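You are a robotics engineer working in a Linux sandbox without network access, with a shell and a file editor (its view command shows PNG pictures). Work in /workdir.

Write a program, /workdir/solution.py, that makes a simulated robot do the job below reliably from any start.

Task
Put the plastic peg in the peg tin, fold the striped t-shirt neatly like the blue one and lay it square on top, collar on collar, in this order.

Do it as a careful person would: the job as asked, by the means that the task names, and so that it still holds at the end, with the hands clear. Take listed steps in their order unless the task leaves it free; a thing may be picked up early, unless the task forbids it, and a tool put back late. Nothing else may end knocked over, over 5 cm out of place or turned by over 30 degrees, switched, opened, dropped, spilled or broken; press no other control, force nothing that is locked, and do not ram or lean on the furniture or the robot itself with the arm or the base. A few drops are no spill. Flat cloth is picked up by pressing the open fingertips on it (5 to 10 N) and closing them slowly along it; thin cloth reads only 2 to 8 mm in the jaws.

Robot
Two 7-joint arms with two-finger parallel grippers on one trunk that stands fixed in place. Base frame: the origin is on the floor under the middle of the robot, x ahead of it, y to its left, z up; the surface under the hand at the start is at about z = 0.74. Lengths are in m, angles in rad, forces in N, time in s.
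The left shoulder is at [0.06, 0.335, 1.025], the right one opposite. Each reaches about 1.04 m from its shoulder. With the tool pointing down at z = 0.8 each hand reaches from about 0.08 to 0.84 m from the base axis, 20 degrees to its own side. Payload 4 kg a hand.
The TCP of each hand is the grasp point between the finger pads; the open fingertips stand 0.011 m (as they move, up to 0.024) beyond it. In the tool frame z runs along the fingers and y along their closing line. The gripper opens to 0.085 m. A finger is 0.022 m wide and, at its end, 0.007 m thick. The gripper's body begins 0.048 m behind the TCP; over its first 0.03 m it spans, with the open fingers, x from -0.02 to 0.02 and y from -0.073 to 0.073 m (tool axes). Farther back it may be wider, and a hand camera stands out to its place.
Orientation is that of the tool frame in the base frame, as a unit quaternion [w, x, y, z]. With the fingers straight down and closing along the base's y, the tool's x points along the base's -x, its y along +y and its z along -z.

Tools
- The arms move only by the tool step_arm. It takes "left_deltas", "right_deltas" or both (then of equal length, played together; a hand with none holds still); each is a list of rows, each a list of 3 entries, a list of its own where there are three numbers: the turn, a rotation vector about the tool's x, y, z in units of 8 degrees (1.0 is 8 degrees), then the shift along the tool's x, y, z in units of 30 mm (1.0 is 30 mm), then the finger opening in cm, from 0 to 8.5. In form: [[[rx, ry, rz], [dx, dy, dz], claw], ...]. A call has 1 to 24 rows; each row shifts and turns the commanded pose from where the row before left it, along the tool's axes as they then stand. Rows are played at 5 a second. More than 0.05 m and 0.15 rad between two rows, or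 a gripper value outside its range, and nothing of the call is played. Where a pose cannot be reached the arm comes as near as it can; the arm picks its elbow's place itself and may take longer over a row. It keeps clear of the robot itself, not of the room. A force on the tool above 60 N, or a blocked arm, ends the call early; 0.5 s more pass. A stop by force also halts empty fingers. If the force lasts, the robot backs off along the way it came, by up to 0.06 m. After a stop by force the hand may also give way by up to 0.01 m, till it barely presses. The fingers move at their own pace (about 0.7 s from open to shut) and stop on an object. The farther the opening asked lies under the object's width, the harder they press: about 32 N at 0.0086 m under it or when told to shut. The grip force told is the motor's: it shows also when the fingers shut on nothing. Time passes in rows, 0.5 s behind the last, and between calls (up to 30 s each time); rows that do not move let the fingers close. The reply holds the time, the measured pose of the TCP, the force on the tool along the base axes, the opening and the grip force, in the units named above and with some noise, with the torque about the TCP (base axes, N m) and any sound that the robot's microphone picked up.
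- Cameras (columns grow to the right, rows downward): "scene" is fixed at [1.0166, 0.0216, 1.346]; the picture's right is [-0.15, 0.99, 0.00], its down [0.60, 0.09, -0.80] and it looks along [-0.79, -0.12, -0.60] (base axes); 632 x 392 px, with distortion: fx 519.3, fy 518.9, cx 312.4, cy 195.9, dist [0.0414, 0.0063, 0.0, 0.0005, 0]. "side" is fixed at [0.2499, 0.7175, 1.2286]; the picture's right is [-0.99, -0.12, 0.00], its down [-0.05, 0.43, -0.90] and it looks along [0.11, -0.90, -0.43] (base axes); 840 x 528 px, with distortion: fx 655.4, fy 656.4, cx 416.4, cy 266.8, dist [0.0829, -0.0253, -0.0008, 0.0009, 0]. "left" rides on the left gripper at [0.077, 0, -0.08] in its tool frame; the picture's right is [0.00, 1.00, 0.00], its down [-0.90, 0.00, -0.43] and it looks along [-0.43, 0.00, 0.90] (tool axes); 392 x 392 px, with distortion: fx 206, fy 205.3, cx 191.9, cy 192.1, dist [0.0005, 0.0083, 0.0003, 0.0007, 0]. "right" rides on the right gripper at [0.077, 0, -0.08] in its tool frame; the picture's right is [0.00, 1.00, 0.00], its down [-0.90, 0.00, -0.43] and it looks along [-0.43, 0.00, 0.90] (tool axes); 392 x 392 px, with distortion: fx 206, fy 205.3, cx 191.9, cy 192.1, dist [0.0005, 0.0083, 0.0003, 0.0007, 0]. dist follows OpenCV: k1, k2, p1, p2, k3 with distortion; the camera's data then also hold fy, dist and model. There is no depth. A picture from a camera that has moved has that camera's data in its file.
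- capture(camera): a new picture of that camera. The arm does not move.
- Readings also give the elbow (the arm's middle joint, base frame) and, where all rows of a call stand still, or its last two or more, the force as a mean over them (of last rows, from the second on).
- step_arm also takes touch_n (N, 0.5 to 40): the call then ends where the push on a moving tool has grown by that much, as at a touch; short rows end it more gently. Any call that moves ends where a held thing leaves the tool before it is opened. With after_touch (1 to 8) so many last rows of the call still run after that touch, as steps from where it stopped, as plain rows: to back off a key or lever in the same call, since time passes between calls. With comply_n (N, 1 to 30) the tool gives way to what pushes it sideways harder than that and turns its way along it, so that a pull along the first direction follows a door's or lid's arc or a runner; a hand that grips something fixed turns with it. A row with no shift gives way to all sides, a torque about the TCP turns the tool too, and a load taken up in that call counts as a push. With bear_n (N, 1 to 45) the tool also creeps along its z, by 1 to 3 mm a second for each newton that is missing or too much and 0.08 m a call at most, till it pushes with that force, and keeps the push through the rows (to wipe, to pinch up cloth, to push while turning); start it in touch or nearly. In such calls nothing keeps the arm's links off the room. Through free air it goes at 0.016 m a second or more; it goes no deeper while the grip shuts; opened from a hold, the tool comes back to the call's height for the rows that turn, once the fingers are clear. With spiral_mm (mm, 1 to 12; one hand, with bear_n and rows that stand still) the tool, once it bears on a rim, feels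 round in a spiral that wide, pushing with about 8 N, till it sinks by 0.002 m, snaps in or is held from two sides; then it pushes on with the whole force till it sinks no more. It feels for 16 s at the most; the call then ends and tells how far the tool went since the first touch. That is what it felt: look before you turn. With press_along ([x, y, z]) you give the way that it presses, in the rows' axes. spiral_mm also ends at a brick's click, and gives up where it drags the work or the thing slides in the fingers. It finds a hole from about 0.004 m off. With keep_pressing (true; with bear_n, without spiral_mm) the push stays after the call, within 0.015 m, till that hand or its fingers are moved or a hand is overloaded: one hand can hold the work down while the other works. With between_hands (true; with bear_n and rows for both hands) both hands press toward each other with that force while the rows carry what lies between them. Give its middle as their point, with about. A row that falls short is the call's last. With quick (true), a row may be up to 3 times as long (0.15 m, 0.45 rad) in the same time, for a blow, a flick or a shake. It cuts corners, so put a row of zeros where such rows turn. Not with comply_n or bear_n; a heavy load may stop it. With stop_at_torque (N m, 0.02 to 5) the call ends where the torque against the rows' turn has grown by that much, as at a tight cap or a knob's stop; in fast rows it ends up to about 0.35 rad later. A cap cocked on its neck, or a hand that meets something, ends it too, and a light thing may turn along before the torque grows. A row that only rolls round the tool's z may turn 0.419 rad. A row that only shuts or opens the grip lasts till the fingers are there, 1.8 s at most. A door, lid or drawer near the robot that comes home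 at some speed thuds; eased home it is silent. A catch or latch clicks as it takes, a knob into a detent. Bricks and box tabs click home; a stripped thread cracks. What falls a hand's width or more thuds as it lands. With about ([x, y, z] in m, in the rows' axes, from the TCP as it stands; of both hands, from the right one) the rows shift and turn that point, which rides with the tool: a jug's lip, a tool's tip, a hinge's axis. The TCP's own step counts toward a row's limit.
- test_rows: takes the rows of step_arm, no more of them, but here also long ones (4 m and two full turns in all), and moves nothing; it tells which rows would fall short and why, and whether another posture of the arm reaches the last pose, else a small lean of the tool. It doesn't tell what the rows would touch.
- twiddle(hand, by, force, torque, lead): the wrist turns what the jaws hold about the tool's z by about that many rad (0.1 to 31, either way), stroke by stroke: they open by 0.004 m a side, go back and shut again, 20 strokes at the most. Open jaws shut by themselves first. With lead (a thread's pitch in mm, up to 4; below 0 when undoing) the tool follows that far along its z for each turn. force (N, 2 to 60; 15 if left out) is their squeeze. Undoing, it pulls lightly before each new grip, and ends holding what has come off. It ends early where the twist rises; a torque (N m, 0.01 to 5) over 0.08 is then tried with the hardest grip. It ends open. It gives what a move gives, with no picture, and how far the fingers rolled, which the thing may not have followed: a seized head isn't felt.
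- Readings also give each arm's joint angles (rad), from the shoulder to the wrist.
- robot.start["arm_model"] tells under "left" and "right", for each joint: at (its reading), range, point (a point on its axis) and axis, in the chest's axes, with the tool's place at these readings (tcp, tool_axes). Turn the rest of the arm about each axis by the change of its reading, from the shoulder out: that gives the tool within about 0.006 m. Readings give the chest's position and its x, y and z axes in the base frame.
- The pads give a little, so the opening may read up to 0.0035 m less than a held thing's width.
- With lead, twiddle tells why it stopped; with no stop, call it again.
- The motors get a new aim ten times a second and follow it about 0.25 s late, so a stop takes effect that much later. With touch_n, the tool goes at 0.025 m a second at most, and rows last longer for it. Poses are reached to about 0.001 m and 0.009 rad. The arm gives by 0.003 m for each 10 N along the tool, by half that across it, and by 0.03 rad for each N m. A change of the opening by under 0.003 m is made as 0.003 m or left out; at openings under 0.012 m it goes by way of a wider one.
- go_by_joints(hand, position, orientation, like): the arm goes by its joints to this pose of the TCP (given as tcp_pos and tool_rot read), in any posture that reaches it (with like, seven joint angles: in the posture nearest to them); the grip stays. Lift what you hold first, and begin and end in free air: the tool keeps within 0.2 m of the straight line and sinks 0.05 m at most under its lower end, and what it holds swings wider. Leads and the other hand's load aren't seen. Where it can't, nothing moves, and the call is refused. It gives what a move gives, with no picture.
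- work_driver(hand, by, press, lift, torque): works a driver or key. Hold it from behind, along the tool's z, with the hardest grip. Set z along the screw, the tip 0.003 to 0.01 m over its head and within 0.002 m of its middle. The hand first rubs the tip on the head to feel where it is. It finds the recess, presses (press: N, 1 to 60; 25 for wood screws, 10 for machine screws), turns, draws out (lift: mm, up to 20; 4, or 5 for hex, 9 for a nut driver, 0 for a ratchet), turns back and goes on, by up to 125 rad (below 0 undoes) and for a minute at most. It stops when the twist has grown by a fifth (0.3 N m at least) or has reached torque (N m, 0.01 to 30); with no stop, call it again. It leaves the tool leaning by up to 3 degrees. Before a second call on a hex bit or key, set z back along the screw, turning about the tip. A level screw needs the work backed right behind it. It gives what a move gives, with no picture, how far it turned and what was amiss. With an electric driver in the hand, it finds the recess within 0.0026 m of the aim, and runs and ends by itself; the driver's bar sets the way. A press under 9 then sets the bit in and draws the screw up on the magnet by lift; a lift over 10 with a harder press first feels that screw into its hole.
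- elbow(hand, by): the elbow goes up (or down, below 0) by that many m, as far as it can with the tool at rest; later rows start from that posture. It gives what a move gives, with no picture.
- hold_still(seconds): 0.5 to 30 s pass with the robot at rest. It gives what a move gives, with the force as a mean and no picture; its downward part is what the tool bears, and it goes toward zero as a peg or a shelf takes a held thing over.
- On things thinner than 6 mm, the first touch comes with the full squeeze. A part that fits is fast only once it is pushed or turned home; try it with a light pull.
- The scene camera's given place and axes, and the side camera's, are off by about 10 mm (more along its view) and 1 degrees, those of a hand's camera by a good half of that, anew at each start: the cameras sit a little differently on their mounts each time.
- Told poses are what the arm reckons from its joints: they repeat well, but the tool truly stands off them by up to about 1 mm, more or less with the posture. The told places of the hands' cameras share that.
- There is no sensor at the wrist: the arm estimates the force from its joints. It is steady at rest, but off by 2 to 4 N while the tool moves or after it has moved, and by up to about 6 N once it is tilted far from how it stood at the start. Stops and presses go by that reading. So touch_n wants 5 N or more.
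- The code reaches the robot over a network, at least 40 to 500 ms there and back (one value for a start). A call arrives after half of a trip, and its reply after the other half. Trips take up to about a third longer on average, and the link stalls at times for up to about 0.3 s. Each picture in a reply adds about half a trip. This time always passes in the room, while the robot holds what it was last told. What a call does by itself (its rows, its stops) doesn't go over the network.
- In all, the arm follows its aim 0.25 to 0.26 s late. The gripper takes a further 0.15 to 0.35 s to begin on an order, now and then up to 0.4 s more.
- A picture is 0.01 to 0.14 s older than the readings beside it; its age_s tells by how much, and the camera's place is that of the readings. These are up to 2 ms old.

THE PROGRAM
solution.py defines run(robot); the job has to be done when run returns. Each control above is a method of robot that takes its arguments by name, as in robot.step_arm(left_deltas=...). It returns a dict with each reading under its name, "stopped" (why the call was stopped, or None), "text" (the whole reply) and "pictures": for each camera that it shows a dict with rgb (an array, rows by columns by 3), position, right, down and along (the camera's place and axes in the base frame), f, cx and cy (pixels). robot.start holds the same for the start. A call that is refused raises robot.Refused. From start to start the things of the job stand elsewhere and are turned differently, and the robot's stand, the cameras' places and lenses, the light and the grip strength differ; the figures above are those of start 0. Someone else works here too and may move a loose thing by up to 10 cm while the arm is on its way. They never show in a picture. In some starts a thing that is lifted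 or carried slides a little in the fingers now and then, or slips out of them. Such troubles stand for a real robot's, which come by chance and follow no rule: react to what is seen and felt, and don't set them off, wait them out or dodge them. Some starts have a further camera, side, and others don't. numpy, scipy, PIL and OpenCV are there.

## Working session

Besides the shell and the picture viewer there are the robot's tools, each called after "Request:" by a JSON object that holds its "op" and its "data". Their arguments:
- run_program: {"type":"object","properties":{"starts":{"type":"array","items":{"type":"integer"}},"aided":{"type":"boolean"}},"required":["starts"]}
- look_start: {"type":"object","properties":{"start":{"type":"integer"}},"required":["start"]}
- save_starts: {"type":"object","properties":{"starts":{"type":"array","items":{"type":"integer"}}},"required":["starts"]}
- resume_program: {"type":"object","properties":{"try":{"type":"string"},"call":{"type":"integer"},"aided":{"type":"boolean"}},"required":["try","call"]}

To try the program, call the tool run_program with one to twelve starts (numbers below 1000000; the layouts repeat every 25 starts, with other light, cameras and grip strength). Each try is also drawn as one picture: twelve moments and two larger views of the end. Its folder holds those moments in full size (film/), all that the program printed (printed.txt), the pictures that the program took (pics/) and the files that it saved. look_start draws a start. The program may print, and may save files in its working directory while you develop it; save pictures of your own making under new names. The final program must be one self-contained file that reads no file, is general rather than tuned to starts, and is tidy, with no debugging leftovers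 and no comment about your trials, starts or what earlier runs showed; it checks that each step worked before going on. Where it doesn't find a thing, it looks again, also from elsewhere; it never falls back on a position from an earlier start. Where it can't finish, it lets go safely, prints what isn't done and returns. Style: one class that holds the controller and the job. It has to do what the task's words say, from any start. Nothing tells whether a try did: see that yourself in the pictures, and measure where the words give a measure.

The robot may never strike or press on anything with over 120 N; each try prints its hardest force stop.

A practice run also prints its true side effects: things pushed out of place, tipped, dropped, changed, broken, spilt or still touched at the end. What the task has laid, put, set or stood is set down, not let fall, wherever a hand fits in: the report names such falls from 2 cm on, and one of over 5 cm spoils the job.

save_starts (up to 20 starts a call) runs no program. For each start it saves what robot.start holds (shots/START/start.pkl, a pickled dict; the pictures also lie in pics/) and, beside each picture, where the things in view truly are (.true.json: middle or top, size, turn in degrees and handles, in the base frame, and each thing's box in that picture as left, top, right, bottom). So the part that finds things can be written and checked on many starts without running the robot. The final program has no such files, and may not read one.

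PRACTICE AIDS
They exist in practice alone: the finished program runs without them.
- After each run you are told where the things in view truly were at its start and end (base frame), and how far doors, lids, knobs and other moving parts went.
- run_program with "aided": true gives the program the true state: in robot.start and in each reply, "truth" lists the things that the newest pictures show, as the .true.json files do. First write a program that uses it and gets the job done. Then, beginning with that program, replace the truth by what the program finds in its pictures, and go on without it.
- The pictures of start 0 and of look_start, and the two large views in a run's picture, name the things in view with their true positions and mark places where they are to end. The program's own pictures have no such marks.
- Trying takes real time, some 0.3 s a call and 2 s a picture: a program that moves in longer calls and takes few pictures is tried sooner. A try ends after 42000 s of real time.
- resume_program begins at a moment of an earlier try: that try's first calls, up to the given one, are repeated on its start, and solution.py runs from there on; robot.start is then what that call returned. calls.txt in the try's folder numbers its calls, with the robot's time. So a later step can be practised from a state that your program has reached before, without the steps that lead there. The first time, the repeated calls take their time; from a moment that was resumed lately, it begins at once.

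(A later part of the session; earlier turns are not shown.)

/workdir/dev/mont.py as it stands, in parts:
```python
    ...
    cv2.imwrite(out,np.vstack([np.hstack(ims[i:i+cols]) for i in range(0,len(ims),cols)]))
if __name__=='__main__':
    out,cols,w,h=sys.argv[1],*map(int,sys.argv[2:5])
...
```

Request:
{"op": "run_program", "data": {"starts": [65,66,67,68,69,70,71,72,73,74], "aided": true}}

```text
start 65: the program ran to its end; ended at 34 s after 23 calls; force stops 0; side effects: none; picture: runs/013_start65/film.png
truly, at the start (base frame, m): plastic peg middle [0.404, 0.031, 0.748], turned 3.0 degrees; peg tin top [0.574, 0.173, 0.744], turned -91.0 degrees; striped t-shirt middle [0.593, -0.215, 0.742], its own corners (two of the hem, then the upper outer ends) [[0.353, -0.061, 0.742], [0.37, -0.393, 0.742], [0.721, -0.461, 0.743], [0.695, 0.043, 0.743]], the middle of its top edge [0.796, -0.204, 0.742], 100% lying open; peg tin middle [0.574, 0.173, 0.76], turned -91.0 degrees
truly, at the end (base frame, m): plastic peg middle [0.572, 0.174, 0.752], turned -1.0 degrees; peg tin top [0.574, 0.173, 0.744], turned -91.0 degrees; striped t-shirt middle [0.593, -0.215, 0.742], its own corners (two of the hem, then the upper outer ends) [[0.353, -0.061, 0.742], [0.37, -0.393, 0.742], [0.721, -0.461, 0.743], [0.695, 0.043, 0.743]], the middle of its top edge [0.796, -0.204, 0.742], 100% lying open; peg tin middle [0.574, 0.173, 0.76], turned -91.0 degrees
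[([0.615, -0.65], -90.0)]
gap 15.2 20.6
gap 15.2 [-0.5, -0.6, 0.6]

start 66: the program ran to its end; ended at 39 s after 23 calls; force stops 0; side effects: none; picture: runs/013_start66/film.png
truly, at the start (base frame, m): plastic peg middle [0.442, -0.018, 0.748], turned 30.0 degrees; peg tin top [0.664, 0.144, 0.744], turned -88.0 degrees; striped t-shirt middle [0.643, -0.215, 0.742], its own corners (two of the hem, then the upper outer ends) [[0.403, -0.061, 0.742], [0.42, -0.393, 0.742], [0.771, -0.461, 0.743], [0.745, 0.043, 0.743]], the middle of its top edge [0.846, -0.204, 0.742], 100% lying open; peg tin middle [0.664, 0.144, 0.76], turned -88.0 degrees; folded blue t-shirt middle [0.619, -0.599, 0.771], turned -95.0 degrees
truly, at the end (base frame, m): plastic peg middle [0.666, 0.143, 0.752], turned 2.0 degrees; peg tin top [0.664, 0.144, 0.744], turned -88.0 degrees; striped t-shirt middle [0.643, -0.215, 0.742], its own corners (two of the hem, then the upper outer ends) [[0.403, -0.061, 0.742], [0.42, -0.393, 0.742], [0.771, -0.461, 0.743], [0.745, 0.043, 0.743]], the middle of its top edge [0.846, -0.204, 0.742], 100% lying open
[([0.619, -0.599], -95.0)]
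gap 14.8 18.9
gap 14.8 [-1.4, -0.3, 0.3]

start 67: the program ran to its end; ended at 37 s after 23 calls; force stops 0; side effects: none; picture: runs/013_start67/film.png
truly, at the start (base frame, m): plastic peg middle [0.555, 0.066, 0.748], turned 8.0 degrees; peg tin top [0.636, 0.207, 0.744], turned -91.0 degrees; striped t-shirt middle [0.643, -0.165, 0.742], its own corners (two of the hem, then the upper outer ends) [[0.403, -0.011, 0.742], [0.42, -0.343, 0.742], [0.771, -0.411, 0.743], [0.745, 0.093, 0.743]], the middle of its top edge [0.846, -0.154, 0.742], 100% lying open; peg tin middle [0.636, 0.207, 0.76], turned -91.0 degrees
truly, at the end (base frame, m): plastic peg middle [0.637, 0.207, 0.752], turned -1.0 degrees; peg tin top [0.636, 0.207, 0.744], turned -91.0 degrees; striped t-shirt middle [0.643, -0.165, 0.742], its own corners (two of the hem, then the upper outer ends) [[0.403, -0.011, 0.742], [0.42, -0.343, 0.742], [0.771, -0.411, 0.743], [0.745, 0.093, 0.743]], the middle of its top edge [0.846, -0.154, 0.742], 100% lying open; peg tin middle [0.636, 0.207, 0.76], turned -91.0 degrees
[([0.582, -0.603], -118.0)]
gap 14.7 18.0
gap 14.7 [0.2, -0.2, -0.4]

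start 68: the program ran to its end; ended at 37 s after 23 calls; force stops 0; side effects: none; picture: runs/013_start68/film.png
truly, at the start (base frame, m): plastic peg middle [0.453, 0.0, 0.748], turned 22.0 degrees; peg tin top [0.535, 0.165, 0.744], turned -119.0 degrees; striped t-shirt middle [0.543, -0.215, 0.742], its own corners (two of the hem, then the upper outer ends) [[0.303, -0.061, 0.742], [0.32, -0.393, 0.742], [0.671, -0.461, 0.743], [0.645, 0.043, 0.743]], the middle of its top edge [0.746, -0.204, 0.742], 100% lying open; peg tin middle [0.535, 0.165, 0.76], turned -119.0 degrees; washing basket middle [0.87, 0.21, 0.81], turned -90.0 degrees
truly, at the end (base frame, m): plastic peg middle [0.536, 0.165, 0.752], turned -29.0 degrees; peg tin top [0.535, 0.165, 0.744], turned -119.0 degrees; striped t-shirt middle [0.543, -0.215, 0.742], its own corners (two of the hem, then the upper outer ends) [[0.303, -0.061, 0.742], [0.32, -0.393, 0.742], [0.671, -0.461, 0.743], [0.645, 0.043, 0.743]], the middle of its top edge [0.746, -0.204, 0.742], 100% lying open; peg tin middle [0.535, 0.165, 0.76], turned -119.0 degrees
[([0.547, -0.638], -78.0)]
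gap 15.3 21.9
gap 15.0 [2.4, -0.3, -0.8]

start 69: the program ran to its end; ended at 40 s after 23 calls; force stops 0; side effects: none; picture: runs/013_start69/film.png
truly, at the start (base frame, m): plastic peg middle [0.373, 0.142, 0.748], turned 109.0 degrees; peg tin top [0.551, 0.152, 0.744], turned -81.0 degrees; striped t-shirt middle [0.593, -0.165, 0.742], its own corners (two of the hem, then the upper outer ends) [[0.353, -0.011, 0.742], [0.37, -0.343, 0.742], [0.721, -0.411, 0.743], [0.695, 0.093, 0.743]], the middle of its top edge [0.796, -0.154, 0.742], 100% lying open; peg tin middle [0.551, 0.152, 0.76], turned -81.0 degrees
truly, at the end (base frame, m): plastic peg middle [0.549, 0.151, 0.752], turned -171.0 degrees; peg tin top [0.551, 0.152, 0.744], turned -81.0 degrees; striped t-shirt middle [0.593, -0.165, 0.742], its own corners (two of the hem, then the upper outer ends) [[0.353, -0.011, 0.742], [0.37, -0.343, 0.742], [0.721, -0.411, 0.743], [0.695, 0.093, 0.743]], the middle of its top edge [0.796, -0.154, 0.742], 100% lying open; peg tin middle [0.551, 0.152, 0.76], turned -81.0 degrees
[([0.579, -0.574], -65.0)]
gap 14.8 18.5
gap 14.8 [-1.9, 2.1, 0.8]

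start 70: the program ran to its end; ended at 42 s after 23 calls; force stops 0; side effects: none; picture: runs/013_start70/film.png
truly, at the start (base frame, m): plastic peg middle [0.386, 0.074, 0.748], turned 13.0 degrees; peg tin top [0.602, 0.136, 0.744], turned -65.0 degrees; striped t-shirt middle [0.543, -0.215, 0.742], its own corners (two of the hem, then the upper outer ends) [[0.303, -0.061, 0.742], [0.32, -0.393, 0.742], [0.671, -0.461, 0.743], [0.645, 0.043, 0.743]], the middle of its top edge [0.746, -0.204, 0.742], 100% lying open; peg tin middle [0.602, 0.136, 0.76], turned -65.0 degrees
truly, at the end (base frame, m): plastic peg middle [0.601, 0.136, 0.752], turned 24.0 degrees; peg tin top [0.602, 0.136, 0.744], turned -65.0 degrees; striped t-shirt middle [0.543, -0.215, 0.742], its own corners (two of the hem, then the upper outer ends) [[0.303, -0.061, 0.742], [0.32, -0.393, 0.742], [0.671, -0.461, 0.743], [0.645, 0.043, 0.743]], the middle of its top edge [0.746, -0.204, 0.742], 100% lying open; peg tin middle [0.602, 0.136, 0.76], turned -65.0 degrees
[([0.438, -0.651], -79.0)]
gap 14.7 18.0
gap 14.7 [0.1, -1.7, 0.9]

start 71: the program ran to its end; ended at 36 s after 23 calls; force stops 0; side effects: none; picture: runs/013_start71/film.png
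truly, at the start (base frame, m): plastic peg middle [0.366, 0.093, 0.748], turned -20.0 degrees; peg tin top [0.522, 0.202, 0.744], turned -109.0 degrees; striped t-shirt middle [0.593, -0.165, 0.742], its own corners (two of the hem, then the upper outer ends) [[0.353, -0.011, 0.742], [0.371, -0.343, 0.742], [0.721, -0.411, 0.743], [0.695, 0.093, 0.743]], the middle of its top edge [0.796, -0.154, 0.742], 100% lying open; peg tin middle [0.522, 0.202, 0.76], turned -109.0 degrees; folded blue t-shirt middle [0.543, -0.538, 0.771], turned -80.0 degrees; folded red t-shirt middle [0.543, -0.529, 0.75], turned -83.0 degrees
truly, at the end (base frame, m): plastic peg middle [0.523, 0.201, 0.752], turned -19.0 degrees; peg tin top [0.522, 0.202, 0.744], turned -109.0 degrees; striped t-shirt middle [0.593, -0.165, 0.742], its own corners (two of the hem, then the upper outer ends) [[0.353, -0.011, 0.742], [0.371, -0.343, 0.742], [0.721, -0.411, 0.743], [0.695, 0.093, 0.743]], the middle of its top edge [0.796, -0.154, 0.742], 100% lying open; peg tin middle [0.522, 0.202, 0.76], turned -109.0 degrees
[([0.543, -0.538], -80.0)]
gap 14.8 23.1
gap 14.8 [0.6, -0.5, -1.6]

start 72: the program ran to its end; ended at 46 s after 23 calls; force stops 0; side effects: none; picture: runs/013_start72/film.png
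truly, at the start (base frame, m): plastic peg middle [0.378, 0.031, 0.748], turned 54.0 degrees; peg tin top [0.469, 0.165, 0.744], turned -94.0 degrees; striped t-shirt middle [0.479, -0.209, 0.742], its own corners (two of the hem, then the upper outer ends) [[0.241, -0.052, 0.742], [0.255, -0.385, 0.742], [0.604, -0.456, 0.743], [0.583, 0.048, 0.742]], the middle of its top edge [0.682, -0.201, 0.742], 100% lying open; peg tin middle [0.469, 0.165, 0.76], turned -94.0 degrees; washing basket middle [0.82, 0.21, 0.81], turned -90.0 degrees
truly, at the end (base frame, m): plastic peg middle [0.468, 0.165, 0.752], turned 176.0 degrees; peg tin top [0.469, 0.165, 0.744], turned -94.0 degrees; striped t-shirt middle [0.479, -0.209, 0.742], its own corners (two of the hem, then the upper outer ends) [[0.241, -0.052, 0.742], [0.255, -0.385, 0.742], [0.604, -0.456, 0.743], [0.583, 0.048, 0.742]], the middle of its top edge [0.682, -0.201, 0.742], 100% lying open; peg tin middle [0.469, 0.165, 0.76], turned -94.0 degrees
[([0.475, -0.646], -105.0)]
gap 14.8 19.5
gap 14.8 [-1.2, 0.1, -0.3]

start 73: the program ran to its end; ended at 39 s after 23 calls; force stops 0; side effects: none; picture: runs/013_start73/film.png
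truly, at the start (base frame, m): plastic peg middle [0.448, 0.115, 0.748], turned 126.0 degrees; peg tin top [0.654, 0.218, 0.744], turned -83.0 degrees; striped t-shirt middle [0.643, -0.115, 0.742], its own corners (two of the hem, then the upper outer ends) [[0.403, 0.039, 0.742], [0.42, -0.293, 0.742], [0.771, -0.361, 0.743], [0.745, 0.143, 0.743]], the middle of its top edge [0.846, -0.104, 0.742], 100% lying open; peg tin middle [0.654, 0.218, 0.76], turned -83.0 degrees; folded blue t-shirt middle [0.545, -0.517, 0.771], turned -85.0 degrees; folded red t-shirt middle [0.545, -0.511, 0.75], turned -87.0 degrees
truly, at the end (base frame, m): plastic peg middle [0.654, 0.218, 0.752], turned -173.0 degrees; peg tin top [0.654, 0.218, 0.744], turned -83.0 degrees; striped t-shirt middle [0.643, -0.115, 0.742], its own corners (two of the hem, then the upper outer ends) [[0.403, 0.039, 0.742], [0.42, -0.293, 0.742], [0.771, -0.361, 0.743], [0.745, 0.143, 0.743]], the middle of its top edge [0.846, -0.104, 0.742], 100% lying open; peg tin middle [0.654, 0.218, 0.76], turned -83.0 degrees
[([0.545, -0.517], -85.0)]
gap 14.8 25.7
gap 14.8 [0.9, 2.1, 1.0]

start 74: the program ran to its end; ended at 38 s after 23 calls; force stops 0; side effects: none; picture: runs/013_start74/film.png
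truly, at the start (base frame, m): plastic peg middle [0.458, 0.184, 0.748], turned -48.0 degrees; peg tin top [0.596, 0.188, 0.744], turned -98.0 degrees; striped t-shirt middle [0.593, -0.165, 0.742], its own corners (two of the hem, then the upper outer ends) [[0.353, -0.011, 0.742], [0.37, -0.343, 0.742], [0.721, -0.411, 0.743], [0.695, 0.093, 0.743]], the middle of its top edge [0.796, -0.154, 0.742], 100% lying open; peg tin middle [0.596, 0.188, 0.76], turned -98.0 degrees
truly, at the end (base frame, m): plastic peg middle [0.596, 0.188, 0.752], turned -8.0 degrees; peg tin top [0.596, 0.188, 0.744], turned -98.0 degrees; striped t-shirt middle [0.593, -0.165, 0.742], its own corners (two of the hem, then the upper outer ends) [[0.353, -0.011, 0.742], [0.37, -0.343, 0.742], [0.721, -0.411, 0.743], [0.695, 0.093, 0.743]], the middle of its top edge [0.796, -0.154, 0.742], 100% lying open; peg tin middle [0.596, 0.188, 0.76], turned -98.0 degrees
[([0.592, -0.569], -87.0)]
gap 14.7 19.2
gap 14.7 [-1.2, 0.1, 1.0]
```

```bash
cd /workdir; ls; ls dev runs
```

```text
dev
pics
runs
shots
solution.py
start0
dev:
base.py
e2.py
e3.py
e4.py
e4lib.py
e5.py
e6.py
e7.py
m.png
m2.png
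m_scene.png
m_side.png
mk.py
mont.py
sheet.py
summ.py
t1.py
vis.py

runs:
003_start0
004_start0
005_start0
005_start25
005_start26
006_start10
006_start11
006_start19
006_start2
006_start7
006_start9
007_start10
007_start11
007_start14
007_start19
007_start2
007_start24
007_start28
007_start3
007_start36
007_start39
007_start7
007_start9
008_start11
008_start14
008_start16
008_start24
009_start11
010_start0
010_start1
010_start20
011_start14
011_start2
011_start3
011_start6
012_start50
012_start51
012_start54
012_start55
012_start57
012_start58
012_start59
012_start60
012_start61
012_start62
012_start63
013_start65
013_start66
013_start67
013_start68
013_start69
013_start70
013_start71
013_start72
013_start73
013_start74
```

```bash
cd /workdir/dev; cat base.py; echo ------; cat e4lib.py; echo ------; cat e7.py
```

```text
import numpy as np, cv2, pickle, time
from scipy.spatial.transform import Rotation as Rot, Slerp
from scipy.interpolate import PchipInterpolator
HANDS=('left','right'); TZ=0.74; rad=np.radians
SH={'left':np.array([0.06,0.335,1.025]),'right':np.array([0.06,-0.335,1.025])}
DOWN = np.array([[-1.,0,0],[0,1,0],[0,0,-1]])
def tool(yaw=0., lean=(0,0)):
    """fingers down, turned by yaw (deg); then the tips swung towards the horizontal direction lean by |lean| deg"""
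    return (Rot.from_rotvec(rad([lean[1],-lean[0],0]))*Rot.from_euler('z',rad(yaw))).as_matrix()@DOWN
def q2m(q): return Rot.from_quat([q[1],q[2],q[3],q[0]]).as_matrix()
def m2q(m):
    q=Rot.from_matrix(m).as_quat(); return [q[3],q[0],q[1],q[2]]
TIP=0.024
def wrist_dist(h,tip,R): return np.linalg.norm(np.array(tip)-R[:,2]*(0.3095+TIP)-SH[h])
class B:
    """poses are of the shut fingertips"""
    def __init__(s,robot):
        s.r=robot; s.last=robot.start; s.tr=robot.start.get('truth')
        s.cmd={h:s.pose(h) for h in HANDS}
        s.claw={h:min(8.5,robot.start[h+'_finger_gap']*100) for h in HANDS}
        for h in HANDS:
            if robot.start[h+'_grasp_force']>10: s.claw[h]=0
    def pose(s,h):
        R=q2m(s.last[h+'_tool_rot']); return np.array(s.last[h+'_tcp_pos'])+TIP*R[:,2],R
    def rows(s,h,path):
        p,R=s.cmd[h]; p=p-TIP*R[:,2]; out=[]
        for p2,R2,c in path:
            p2=p2-TIP*R2[:,2]
            out.append([(Rot.from_matrix(R.T@R2).as_rotvec()/rad(8)).tolist(),(R.T@(p2-p)/0.03).tolist(),float(c)])
            p,R=p2,R2
        return out
    def play(s,paths,tag='',**kw):
        n=len(next(iter(paths.values()))); k=int(np.ceil(n/np.ceil(n/24)))
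        for i in range(0,n,k):
            a={h+'_deltas':s.rows(h,P[i:i+k]) for h,P in paths.items()}
            s.last=s.r.step_arm(**a,**kw)
            for h,P in paths.items():
                p,R,c=P[i:i+k][-1]; s.claw[h]=c
                s.cmd[h]=s.pose(h)
                e=np.linalg.norm(s.cmd[h][0]-p); ea=Rot.from_matrix(R.T@s.cmd[h][1]).magnitude()
                if (e>0.008 or ea>0.04) and not kw.get('bear_n'): print('   short',tag,h,round(e,4),round(ea,3))
            s.show(tag)
            if s.last['stopped']: break
        return s.last
    def go(s,tag='',step=0.045,astep=0.14,kw={},**T):
        """each hand: list of (p,R,claw) waypoints (same number)"""
        W={}
        for h,t in T.items():
            if not isinstance(t,list): t=[t]
            w=[(*s.cmd[h],s.claw[h])]
            for a in t:
                w.append((w[-1][0] if a[0] is None else np.array(a[0],float),a[1] if len(a)>1 and a[1] is not None else w[-1][1],a[2] if len(a)>2 else w[-1][2]))
            W[h]=w
        m=len(w); d=np.zeros(m)
        for i in range(1,m):
            d[i]=d[i-1]+max(0.3,*[max(np.linalg.norm(w[i][0]-w[i-1][0])/step,Rot.from_matrix(w[i-1][1].T@w[i][1]).magnitude()/astep) for w in W.values()])
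        n=int(np.ceil(d[-1]))
        while True:
            t=np.arange(1,n+1)/n*d[-1]; t[-1]=d[-1]; P={}
            for h,w in W.items():
                ps=np.array([np.interp(t,d,[a[0][k] for a in w]) for k in range(3)]).T
                Rs=Slerp(d,Rot.from_matrix([a[1] for a in w]))(t).as_matrix()
                cs=[w[max(1,np.searchsorted(d,x-1e-9))][2] for x in t]
                P[h]=list(zip(ps,Rs,cs))
            if all(np.linalg.norm(r[1])*0.03<0.0495 and np.linalg.norm(r[0])*rad(8)<0.149 for h in P for r in s.rows(h,P[h])): break
            n+=1
        return s.play(P,tag,**kw)
    def cap(s,*cams):
        for c in cams:
            if c not in s.r.start.get('pictures',{'side':1}) and c=='side' and 'scene' in s.r.start.get('pictures',{}): continue
            r=s.r.capture(camera=c); s.last=r
            if 'truth' in r: s.tr=r['truth']
        return r['pictures'].get(c)
    def show(s,tag=''):
        L=s.last
        with open('log.txt','a') as f: print(f"[{L['clock']:.1f}] {tag}",*[f"{h[0]}:{np.round(s.pose(h)[0],3).tolist()} F{L[h+'_wrist_force']} gap{L[h+'_finger_gap']*1000:.1f} g{L[h+'_grasp_force']}" for h in HANDS],L['stopped'] or '',file=f)
        with open('text.txt','a') as f: print('##',tag,'\n'+L['text'],file=f)
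        if L['stopped']: print(tag,L['stopped'])
    def gaps(s): return [round(s.last[h+'_finger_gap']*1000,1) for h in HANDS]
    def stay(s,claws,tag='',**kw):
        return s.play({h:[(*s.cmd[h],x) for x in c] for h,c in claws.items()},tag,**kw)
    def truth(s,name,key='centre'):
        for t in s.tr:
            if t['name']==name and key in t: return t
    def pinch(s,hands,force=7,still=3,n=5):
        s.stay({h:[s.claw[h]]*still+list(np.linspace(s.claw[h],1.4,n+1)[1:])+[0.7,0,0] for h in hands},'pinch',bear_n=force)
class Fr:
    def __init__(s,o,yaw):
        s.o=np.array(o[:2]); s.yaw=yaw; a=rad(yaw); s.u=np.array([np.cos(a),np.sin(a)]); s.v=np.array([-np.sin(a),np.cos(a)])
    def __call__(s,u,v,z=0): return np.array([*(s.o+u*s.u+v*s.v),TZ+z])
def shirt_frame(b):
    C=np.array(b.truth('striped t-shirt')['own_corners']); v=C[0]-C[1]
    return Fr((C[0]+C[1])/2,np.degrees(np.arctan2(-v[0],v[1])))

def both(f): return dict(left=f(1),right=f(-1))
def HS(s): return 'left' if s>0 else 'right'
def need(h,tip,reach=0.715,d=None):
    """least lean (deg vector, away from the shoulder) that brings the wrist within reach"""
    if d is None: d=(np.array(tip)-SH[h])[:2]
    d=np.array(d)/np.linalg.norm(d)
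    for a in range(0,75):
        if wrist_dist(h,tip,tool(0,a*d))<reach: break
    return a*d
------
LIKE=[0.3,0.6,0,1.5,0,1.0,0]
def ext(c): return 0.024-0.013*(c/8.5)**2.5
def lowest(R,c): return min((R@[a,k*(c/200+0.007),ext(c)-TIP])[2] for a in(-0.011,0.011) for k in(-1,1))
def byj(b,h,p,R):
    b.last=b.r.go_by_joints(hand=h,position=(np.array(p)-TIP*R[:,2]).tolist(),orientation=m2q(R),like=LIKE); b.cmd[h]=b.pose(h); b.show('byj')
def d2(a): return np.array([np.cos(rad(a)),np.sin(rad(a))])
def pinch_tool(h,p,yaw):
    for off in (0,-10,-20,-30):
        l=need(h,p,d=d2(yaw+off))
        if np.linalg.norm(l)<=32: break
    return tool(yaw+off+180,l)
def free_tool(h,p,yaw,lean=(0,0)):
    lean=np.array(lean,float); d=(np.array(p)-SH[h])[:2]; d/=np.linalg.norm(d)
    for a in range(0,90):
        R=tool(yaw,lean+a*d)
        if wrist_dist(h,p,R)<0.715: break
    return R
def pinch3(b,op,drift,force=7,dstep=0.4):
    t0=b.last['clock']; H=list(drift)
    b.stay({h:[op]*3 for h in H},'press',bear_n=force); f=[b.last[h+'_wrist_force'][2] for h in H]
    cl=list(np.arange(op-dstep,0.69,-dstep))+[0,0]
    b.play({h:[(b.cmd[h][0]+drift[h]*(op-c)/200,b.cmd[h][1],c) for c in cl] for h in H},'close',bear_n=force)
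    print(f"pinch t {b.last['clock']-t0:.1f} f{f} gap {b.gaps()}",end='; ')
def look(b,x,y,left=True):
    T=dict(right=[(b.cmd['right'][0]+[0,0,0.08],),((x-0.05,y,1.06),tool(180,(14,0)),8.5)])
    if left: T['left']=[(b.cmd['left'][0]+[0,0,0.08],),((x,y+0.30,0.98),free_tool('left',(x,y+0.30,0.98),180))]
    b.go('look',**T); b.cap('right','scene')
    t=b.truth('striped t-shirt'); print('open',t['lies_open'],'top',t['top_z'])
def release(b,out,lean,op,sweep,z=0.010):
    """out: {hand: unit vector}; the ridge is pushed over that way"""
    P={}
    for h,o in out.items():
        p,R=b.cmd[h]; up=np.array([0,0,1.])
        def at(w,c,dz=0):
            q=p+o*w; q[2]=TZ+z+dz+max(0,-lowest(R,c)-0.004); return (q,R,c)
        P[h]=[at(0.005,2.0),at(0.008,2.6),at(0.008,2.6),at(0.008,2.6)]
        P[h]+=[at(0.008+sweep*k/3,2.6) for k in(1,2,3)] if sweep else []
        P[h]+=[at(0.015+sweep,2.6,0.02),at(0.02+sweep,2.6,0.05)]
    b.play(P,'release')
def tuck(b,F,s,shift,op,lean,sweep,half=0.095,H=0.165,uA=0.026,uB=0.392):
    U={'right':uA,'left':uB}; V=s*np.array([*F.v,0]); Ud=np.array([*F.u,0]); T={}
    for h,u in U.items():
        p=F(u,s*half); R=pinch_tool(h,p,F.yaw); p[2]-=lowest(R,op)
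        T[h]=[(p+[0,0,0.07],R,op),(p+[0,0,0.004],)]
    b.go('to',**T)
    pinch3(b,op,{h:-V for h in U})
    e=op/200; D=H+(0.035 if shift>0.04 else 0)
    def W(h,w,z,l):
        p=F(U[h],s*(half-e+w),z); return (p,free_tool(h,p,F.yaw+180,-l*V[:2]))
    b.go('lift',step=0.035,**{h:[W(h,(shift-D)*0.25,H*0.25,0),W(h,shift-D,H,0),W(h,shift-D,H+0.001,0),W(h,shift-D,H,0)] for h in U})
    print('up',b.gaps(),end='; '); b.cap('scene')
    b.go('lay',step=0.028,**{h:[W(h,shift-D*0.6,H*0.6,lean*0.5),W(h,shift-D*0.1,H*0.1+0.003,lean),W(h,shift,0.012,lean)] for h in U})
    b.cap('right')
    release(b,{h:V for h in U},lean,op,sweep)
def refit(b,F0,t0):
    t=b.truth('striped t-shirt'); A=np.array([t0['own_corners'][1],t0['own_corners'][2],t0['neck']])[:,:2]; C=np.array([t['own_corners'][1],t['own_corners'][2],t['neck']])[:,:2]
    a=(A-A.mean(0))@[1,1j]; c=(C-C.mean(0))@[1,1j]; r=np.sum(c*a.conj()); r/=abs(r)
    o=((F0.o-A.mean(0))@[1,1j])*r; print('moved',(C-A).round(3).tolist())
    return Fr(C.mean(0)+[o.real,o.imag],F0.yaw+np.degrees(np.angle(r)))
def half(b,F,op,lean,sweep,uH=0.215,pv=0.07,H=0.235,D=0.30):
    S={'left':1,'right':-1}; Ud=np.array([*F.u,0]); T={}
    for h,s in S.items():
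        p=F(uH,s*pv); R=tool(F.yaw+180+s*90); p[2]+=0.004
        T[h]=[(p+[0,s*0.03,0.09],R,op),(p+[0,0,0.004],)]
    b.go('to',**T)
    pinch3(b,op,{h:Ud for h in S})
    def W(h,u,z,l):
        p=F(u,S[h]*pv,z); return (p,free_tool(h,p,F.yaw+180+S[h]*90,l*F.u))
    uT=0.42
    b.go('lift',step=0.04,**{h:[W(h,uH+0.06,0.05,0),W(h,uT,H,15),W(h,uT,H+0.001,15),W(h,uT,H,15)] for h in S})
    print('up',b.gaps(),end='; '); b.cap('scene')
    b.go('lay',step=0.03,**{h:[W(h,uT-D*0.5,H*0.5,lean),W(h,uT-D*0.92,H*0.1+0.008,lean),W(h,uT-D,0.02,lean)] for h in S})
    release(b,{h:-Ud for h in S},lean,op,sweep,z=0.018)
    return F(uT-D+0.09,0)
------
import json
CAM=np.array([0.077,0,-0.104]); AIM=np.array([-np.sin(rad(14)),0,np.cos(rad(14))])
def view(h,t,dist,yaw):
    t=np.array([t[0],t[1],TZ]); d=(t-SH[h])[:2]; d/=np.linalg.norm(d)
    for a in range(60):
        R=tool(yaw,14*d2(yaw-180)+a*d); p=t-R@AIM*dist-R@CAM
        if wrist_dist(h,p,R)<0.69: break
    return (p,R,8.5)
def shot(b,h,tag):
    b.cap(h)
    with open('truth.jsonl','a') as f: print(json.dumps([tag,b.tr]),file=f)
def run(robot):
    b=B(robot); rows={}
    for h in HANDS:
        m=robot.start['arm_model'][h]; sg=np.sign(np.dot(m['axis'][6],np.array(m['tool_axes'])[2]))
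        q=robot.start[h+'_joint angles'][6]
        rows[h+'_deltas']=[[[0,0,float(-q*sg/8/rad(8))],[0,0,0],8.5]]*8
    b.last=robot.step_arm(**rows); b.cmd={h:b.pose(h) for h in HANDS}; b.show('roll')
    b.go('look',left=view('left',(0.50,0.16),0.42,180),right=view('right',(0.52,-0.56),0.40,180))
    shot(b,'left','over'); shot(b,'right','pile')
    print([(t['centre'][:2],t['yaw']) for t in b.tr if 'blue' in t['name']]); b.cap('left')
    peg=b.truth('plastic peg'); tin=b.truth('peg tin'); h='left'
    def near(y,ref,per=180): return ref+(y-ref+per/2)%per-per/2
    def upright(p,yaw):
        R=free_tool(h,p,yaw)
        for a in range(30):
            if wrist_dist(h,p,R)>0.27: break
            d=(np.array(p)-SH[h])[:2]; R=tool(yaw,-a*d/np.linalg.norm(d))
        return R
    p=np.array([*peg['centre'][:2],TZ+0.004]); arm=np.degrees(np.arctan2(*(p-SH[h])[1::-1]))
    yaw=near(peg['yaw'],180+arm); R=upright(p,yaw)
    b.go('over',left=(p+[0,0,0.09],R,8.5)); shot(b,h,'peg')
    b.go('down',step=0.03,left=[(p+[0,0,0.05],R,4),(p+[0,0,0.02],R,4),(p,R,4)])
    b.stay({h:[1.0,1.0]},'shut'); print('gap',b.gaps()[0],b.last['left_grasp_force'])
    q=np.array([*tin['centre'][:2],TZ+0.0095]); arm=np.degrees(np.arctan2(*(q-SH[h])[1::-1]))
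    y2=near(tin['yaw']+90,yaw); y2=y2 if abs(y2-180-arm)<140 else near(y2,180+arm); R2=upright(q,y2)
    b.go('carry',step=0.035,left=[(p+[0,0,0.05],),(q+[0,0,0.048],R2)]); shot(b,h,'tin')
    b.go('lower',step=0.02,left=(q,)); print('gap',b.gaps()[0],b.last['left_wrist_force'])
    b.stay({h:[3.2,3.2]},'open')
    b.go('up',left=[(q+[0,0,0.07],),view(h,q,0.25,180)]); shot(b,h,'in')
    c=b.truth('striped t-shirt')['centre']
    b.go('look',left=((0.40,0.40,1.0),tool(180)),right=view('right',(0.55,-0.16),0.46,180)); shot(b,'right','s0')
    for yaw in(270,90):
        b.go('look',right=[view('right',c,0.44,180),view('right',c,0.44,yaw)] if yaw==90 else view('right',c,0.44,yaw)); shot(b,'right',f's{yaw}')
    b.go('look',right=view('right',c,0.46,180)); shot(b,'right','s180')
```

```bash
cd /workdir/dev; cat e4.py | sed -n '/^def run/,$p'; echo ------; cat e6.py; echo -----; cat vis.py; echo ----; cat sheet.py; ls ../runs/012_start50 ../runs/012_start50/pics; head -c 3500 ../runs/012_start50/truth.jsonl
```

```text
def run(robot):
    b=B(robot); F=shirt_frame(b); n=which(robot); t0=b.truth('striped t-shirt')
    op,lean,sweep={14:(3.5,30,0.0),11:(3.5,0,0.03),24:(3,20,0.03),16:(4,20,0.03),0:(4.5,10,0.0)}[n]; print(op,lean,sweep)
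    tin=b.truth('peg tin')['centre']; c=F(0.22,0)
    shift=float(np.clip(min(tin[1]-0.12,0.07)-(c[1]+0.095),0,0.19)); print('shift',round(shift,3))
    byj(b,'left',(c[0]+0.08,c[1]+0.3,0.98),tool(180)); byj(b,'right',(c[0]-0.08,c[1]-0.05,0.98),tool(180))
    tuck(b,F,1,shift,op,lean,sweep)
    look(b,c[0],c[1]+shift); F=refit(b,F,t0)
    tuck(b,F,-1,0,op,lean,sweep)
    look(b,c[0],c[1]+shift)
    c=half(b,F,op+0.5,25,sweep)
    look(b,c[0],c[1])
------
def piles(b):
    b.cap('right'); return [(t['centre'],t['yaw']) for t in b.tr if 'folded' in t['name'] and 'centre' in t]
def push(b,P,s,dist,lean,z=0.006):
    """P: frame at the pile's middle; pushes along s*v"""
    h='right'; R=tool(P.yaw+180+s*90,s*lean*P.v); dz=z-lowest(R,8.5)
    off=(R[:,2]*(ext(8.5)-TIP))[:2]
    def W(v,zz=0): p=P(0,s*v,dz+zz); p[:2]-=off; return (p,R,8.5)
    b.go('to',right=[(b.cmd[h][0]+[0,0,0.01],),W(-0.135,0.15),W(-0.135)])
    b.go('push',step=0.012,right=[W(-0.105+dist)]); print(b.last['right_wrist_force'],piles(b))
    b.go('off',right=[W(-0.13+dist),W(-0.13+dist,0.15)])
def run(robot):
    b=B(robot); n=which(robot)
    b.go('turn',right=[((0.45,-0.55,1.02),tool(-100,(10,0))),((0.42,-0.6,1.02),tool(-180,(10,0)))]); b.cap('right')
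    t=b.truth('folded red t-shirt'); P=Fr(t['centre'],t['yaw']+90); print(piles(b))
    push(b,P,-1,0.08,30)
    b.go('turn',right=[(None,tool(180))]); b.cap('right')
    t=b.truth('folded red t-shirt'); P=Fr(t['centre'],t['yaw']+90)
    push(b,P,1,{0:0.12,20:0.15,1:0.08}[n],5)
    b.go('turn',right=[((0.42,-0.6,1.02),tool(180,(10,0)))]); print(piles(b))
-----
import json,cv2,numpy as np,glob,os
def load(f):
    c=json.load(open(f[:-4]+'.json')); c={k:(np.array(v) if isinstance(v,list) else v) for k,v in c.items()}
    c['rgb']=cv2.imread(f)[:,:,::-1].copy(); return c
def project(c,P):
    d=P-c['position']; z=d@c['along']; zz=np.where(z>1e-3,z,1e-3)
    x=d@c['right']/zz; y=d@c['down']/zz; r=x*x+y*y
    k1,k2,p1,p2,k3=c['dist']; g=1+k1*r+k2*r*r+k3*r**3
    u=c['f']*(x*g+2*p1*x*y+p2*(r+2*x*x))+c['cx']; v=c['fy']*(y*g+p1*(r+2*y*y)+2*p2*x*y)+c['cy']
    bad=(z<1e-3)|(r>2.5)
    return np.stack([np.where(bad,-1e3,u),np.where(bad,-1e3,v)],-1)
def ortho(c,x0=0.15,x1=0.95,y0=-0.8,y1=0.3,z=0.742,res=0.001,grid=0.05):
    xs=np.arange(x1,x0,-res); ys=np.arange(y1,y0,-res)
    X,Y=np.meshgrid(xs,ys,indexing='ij'); uv=project(c,np.stack([X,Y,np.full_like(X,z)],-1)).astype(np.float32)
    im=cv2.remap(c['rgb'][:,:,::-1],uv[...,0],uv[...,1],cv2.INTER_CUBIC)
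    if grid:
        ov=im.copy()
        for x in np.arange(np.ceil(x0/grid)*grid,x1,grid):
            r=int(round((x1-x)/res)); cv2.line(ov,(0,r),(im.shape[1],r),(255,255,0),1); cv2.putText(im,f'{x:.2f}',(0,r),0,0.4,(0,255,255),1);cv2.putText(ov,f'{x:.2f}',(0,r),0,0.4,(0,255,255),1)
        for y in np.arange(np.ceil(y0/grid)*grid,y1,grid):
            r=int(round((y1-y)/res)); cv2.line(ov,(r,0),(r,im.shape[0]),(255,255,0),1); cv2.putText(im,f'{y:.2f}',(r-15,10),0,0.35,(0,255,255),1);cv2.putText(ov,f'{y:.2f}',(r-15,10),0,0.35,(0,255,255),1)
        im=cv2.addWeighted(im,0.75,ov,0.25,0)
    return im
----
import sys,glob,cv2,numpy as np
out=sys.argv[1]; H=int(sys.argv[2]); Wmax=1900
rows=[]
for d in sys.argv[3:]:
    fs=sorted(f for f in glob.glob(d if '*' in d or d.endswith('png') else d+'/pics/*.png') if '/000_' not in f)
    cur=[];w=0
    for f in fs:
        im=cv2.imread(f); im=cv2.resize(im,(int(im.shape[1]*H/im.shape[0]),H),interpolation=cv2.INTER_AREA if H<im.shape[0] else cv2.INTER_CUBIC)
        cv2.putText(im,f.replace('runs/','').replace('/pics','').replace('start','s')[:-4],(4,14),0,0.45,(0,255,255),1)
        if w+im.shape[1]>Wmax: rows.append(cur);cur=[];w=0
        cur.append(im);w+=im.shape[1]
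    if cur: rows.append(cur)
rows=[np.hstack(r) for r in rows]; W=max(r.shape[1] for r in rows)
cv2.imwrite(out,np.vstack([np.pad(r,((0,0),(0,W-r.shape[1]),(0,0))) for r in rows]))
../runs/012_start50:
calls.txt
film
film.png
log.txt
pics
printed.txt
solution.py
text.txt
truth.jsonl

../runs/012_start50/pics:
000_left.json
000_left.png
000_right.json
000_right.png
000_scene.json
000_scene.png
000_side.json
000_side.png
003_left.json
003_left.png
005_right.json
005_right.png
006_left.json
006_left.png
008_left.json
008_left.png
013_left.json
013_left.png
019_left.json
019_left.png
021_right.json
021_right.png
024_right.json
024_right.png
027_right.json
027_right.png
029_right.json
029_right.png
["over", [{"name": "plastic peg", "centre": [0.339, -0.018, 0.748], "size": [0.08, 0.018, 0.016], "yaw": 144.0, "tilt": 0, "foot_top_z": [0.74, 0.756]}, {"name": "peg tin", "top": [0.466, 0.167, 0.744], "size": [0.104, 0.124], "yaw": -101.0}, {"name": "striped t-shirt", "centre": [0.493, -0.215, 0.742], "corners": [[0.27, -0.393, 0.742], [0.621, -0.461, 0.743], [0.595, 0.043, 0.743], [0.253, -0.061, 0.742]], "top_z": 0.748, "own_corners": [[0.253, -0.061, 0.742], [0.27, -0.393, 0.742], [0.621, -0.461, 0.743], [0.595, 0.043, 0.743]], "lies_open": 1.0, "neck": [0.696, -0.204, 0.742]}, {"name": "folded blue t-shirt", "centre": [0.443, -0.603, 0.771], "size": [0.189, 0.229, 0.021], "yaw": -91.0, "tilt": 0, "foot_top_z": [0.761, 0.782]}, {"name": "folded red t-shirt", "centre": [0.442, -0.602, 0.75], "size": [0.189, 0.229, 0.021], "yaw": -94.0, "tilt": 0, "foot_top_z": [0.738, 0.762]}, {"name": "peg tin", "centre": [0.466, 0.167, 0.76], "size": [0.11, 0.13, 0.04], "yaw": -101.0, "tilt": 0, "foot_top_z": [0.74, 0.78]}]]
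["pile", [{"name": "plastic peg", "centre": [0.339, -0.018, 0.748], "size": [0.08, 0.018, 0.016], "yaw": 144.0, "tilt": 0, "foot_top_z": [0.74, 0.756]}, {"name": "peg tin", "top": [0.466, 0.167, 0.744], "size": [0.104, 0.124], "yaw": -101.0}, {"name": "striped t-shirt", "centre": [0.493, -0.215, 0.742], "corners": [[0.27, -0.393, 0.742], [0.621, -0.461, 0.743], [0.595, 0.043, 0.743], [0.253, -0.061, 0.742]], "top_z": 0.748, "own_corners": [[0.253, -0.061, 0.742], [0.27, -0.393, 0.742], [0.621, -0.461, 0.743], [0.595, 0.043, 0.743]], "lies_open": 1.0, "neck": [0.696, -0.204, 0.742]}, {"name": "folded blue t-shirt", "centre": [0.443, -0.603, 0.771], "size": [0.189, 0.229, 0.021], "yaw": -91.0, "tilt": 0, "foot_top_z": [0.761, 0.782]}, {"name": "folded red t-shirt", "centre": [0.442, -0.602, 0.75], "size": [0.189, 0.229, 0.021], "yaw": -94.0, "tilt": 0, "foot_top_z": [0.738, 0.762]}, {"name": "peg tin", "centre": [0.466, 0.167, 0.76], "size": [0.11, 0.13, 0.04], "yaw": -101.0, "tilt": 0, "foot_top_z": [0.74, 0.78]}]]
["peg", [{"name": "plastic peg", "centre": [0.339, -0.018, 0.748], "size": [0.08, 0.018, 0.016], "yaw": 144.0, "tilt": 0, "foot_top_z": [0.74, 0.756]}, {"name": "peg tin", "top": [0.466, 0.167, 0.744], "size": [0.104, 0.124], "yaw": -101.0}, {"name": "striped t-shirt", "centre": [0.493, -0.215, 0.742], "corners": [[0.27, -0.393, 0.742], [0.621, -0.461, 0.743], [0.595, 0.043, 0.743], [0.253, -0.061, 0.742]], "top_z": 0.748, "own_corners": [[0.253, -0.061, 0.742], [0.27, -0.393, 0.742], [0.621, -0.461, 0.743], [0.595, 0.043, 0.743]], "lies_open": 1.0, "neck": [0.696, -0.204, 0.742]}, {"name": "peg tin", "centre": [0.466, 0.167, 0.76], "size": [0.11, 0.13, 0.04], "yaw": -101.0, "tilt": 0, "foot_top_z": [0.74, 0.78]}, {"name": "folded blue t-shirt", "centre": [0.443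, -0.603, 0.771], "size": [0.189, 0.229, 0.021], "yaw": -91.0, "tilt": 0, "foot_top_z": [0.761, 0.782]}, {"name": "folded red t-shirt", "centre": [0.442, -0.602, 0.75], "size": [0.189, 0.229, 0.021], "yaw": -94.0, "tilt": 0, "foot_top_z": [0.738, 0.762]}]]
["tin", [{"name": "plastic peg", "centre": [0.463, 0.168, 0.801], "size": [0.08, 0.018, 0.016], "yaw": 169.0, "tilt": 1, "foot_top_z": [0.793, 0.809]}, {"name": "peg tin", "top": [0.466, 0.167, 0.744], "size": [0.104, 0.124], "yaw": -101.0}, {"name": "striped t-shirt", "centre": [0.493, -0.215, 0.742], "corners": [[0.27, -0.393, 0.742], [0.621, -0.461, 0.743], [0.595, 0.043, 0.743], [0.253, -0.061, 0.742]], 
```

View /workdir/start0/pics/000_scene.png

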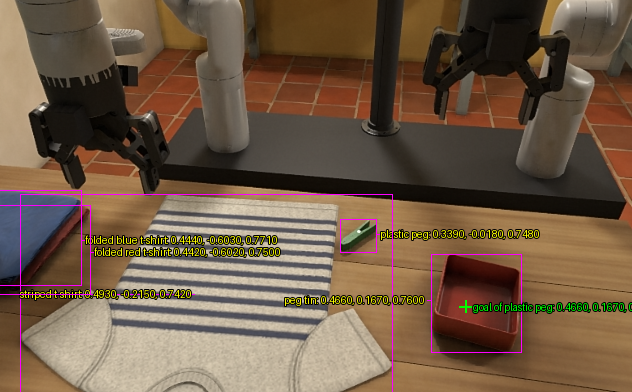

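```bash
cd /workdir; cat > dev/grid.py <<'E'
import sys,glob,cv2,numpy as np
def grid(ims,out,cols,S=None):
    if S: ims=[cv2.resize(i,(int(i.shape[1]*S/i.shape[0]),S),interpolation=cv2.INTER_AREA if S<i.shape[0] else cv2.INTER_CUBIC) for i in ims]
    h=max(i.shape[0] for i in ims); w=max(i.shape[1] for i in ims)
    ims=[np.pad(i,((0,h-i.shape[0]),(0,w-i.shape[1]),(0,0))) for i in ims]
    while len(ims)%cols: ims.append(np.zeros_like(ims[0]))
    cv2.imwrite(out,np.vstack([np.hstack(ims[i:i+cols]) for i in range(0,len(ims),cols)]))
def lab(im,t): im=np.ascontiguousarray(im); cv2.putText(im,t,(4,16),0,0.55,(0,0,0),3); cv2.putText(im,t,(4,16),0,0.55,(0,255,255),1); return im
SUR=sorted(glob.glob('/workdir/runs/01[123]_start*'),key=lambda d:int(d.split('start')[1])%25)
def pics(d): return sorted(f for f in glob.glob(d+'/pics/*.png') if '/000_' not in f)
if __name__=='__main__':
    k=int(sys.argv[1]); grid([lab(cv2.imread(pics(d)[k]),d.split('start')[1]) for d in SUR if len(pics(d))>k],'/workdir/dev/m.png',7,270)
E
python3 dev/grid.py 0; cp dev/m.png dev/m0.png; python3 dev/grid.py 6; for d in runs/01[123]_*; do echo -n "$d:$(ls $d/pics/*.png | grep -v /000_ | wc -l) "; done
```

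```text
runs/011_start14:10 runs/011_start2:10 runs/011_start3:10 runs/011_start6:10 runs/012_start50:10 runs/012_start51:10 runs/012_start54:10 runs/012_start55:10 runs/012_start57:10 runs/012_start58:10 runs/012_start59:10 runs/012_start60:10 runs/012_start61:10 runs/012_start62:10 runs/012_start63:10 runs/013_start65:10 runs/013_start66:10 runs/013_start67:10 runs/013_start68:10 runs/013_start69:10 runs/013_start70:10 runs/013_start71:10 runs/013_start72:10 runs/013_start73:10 runs/013_start74:10 
```

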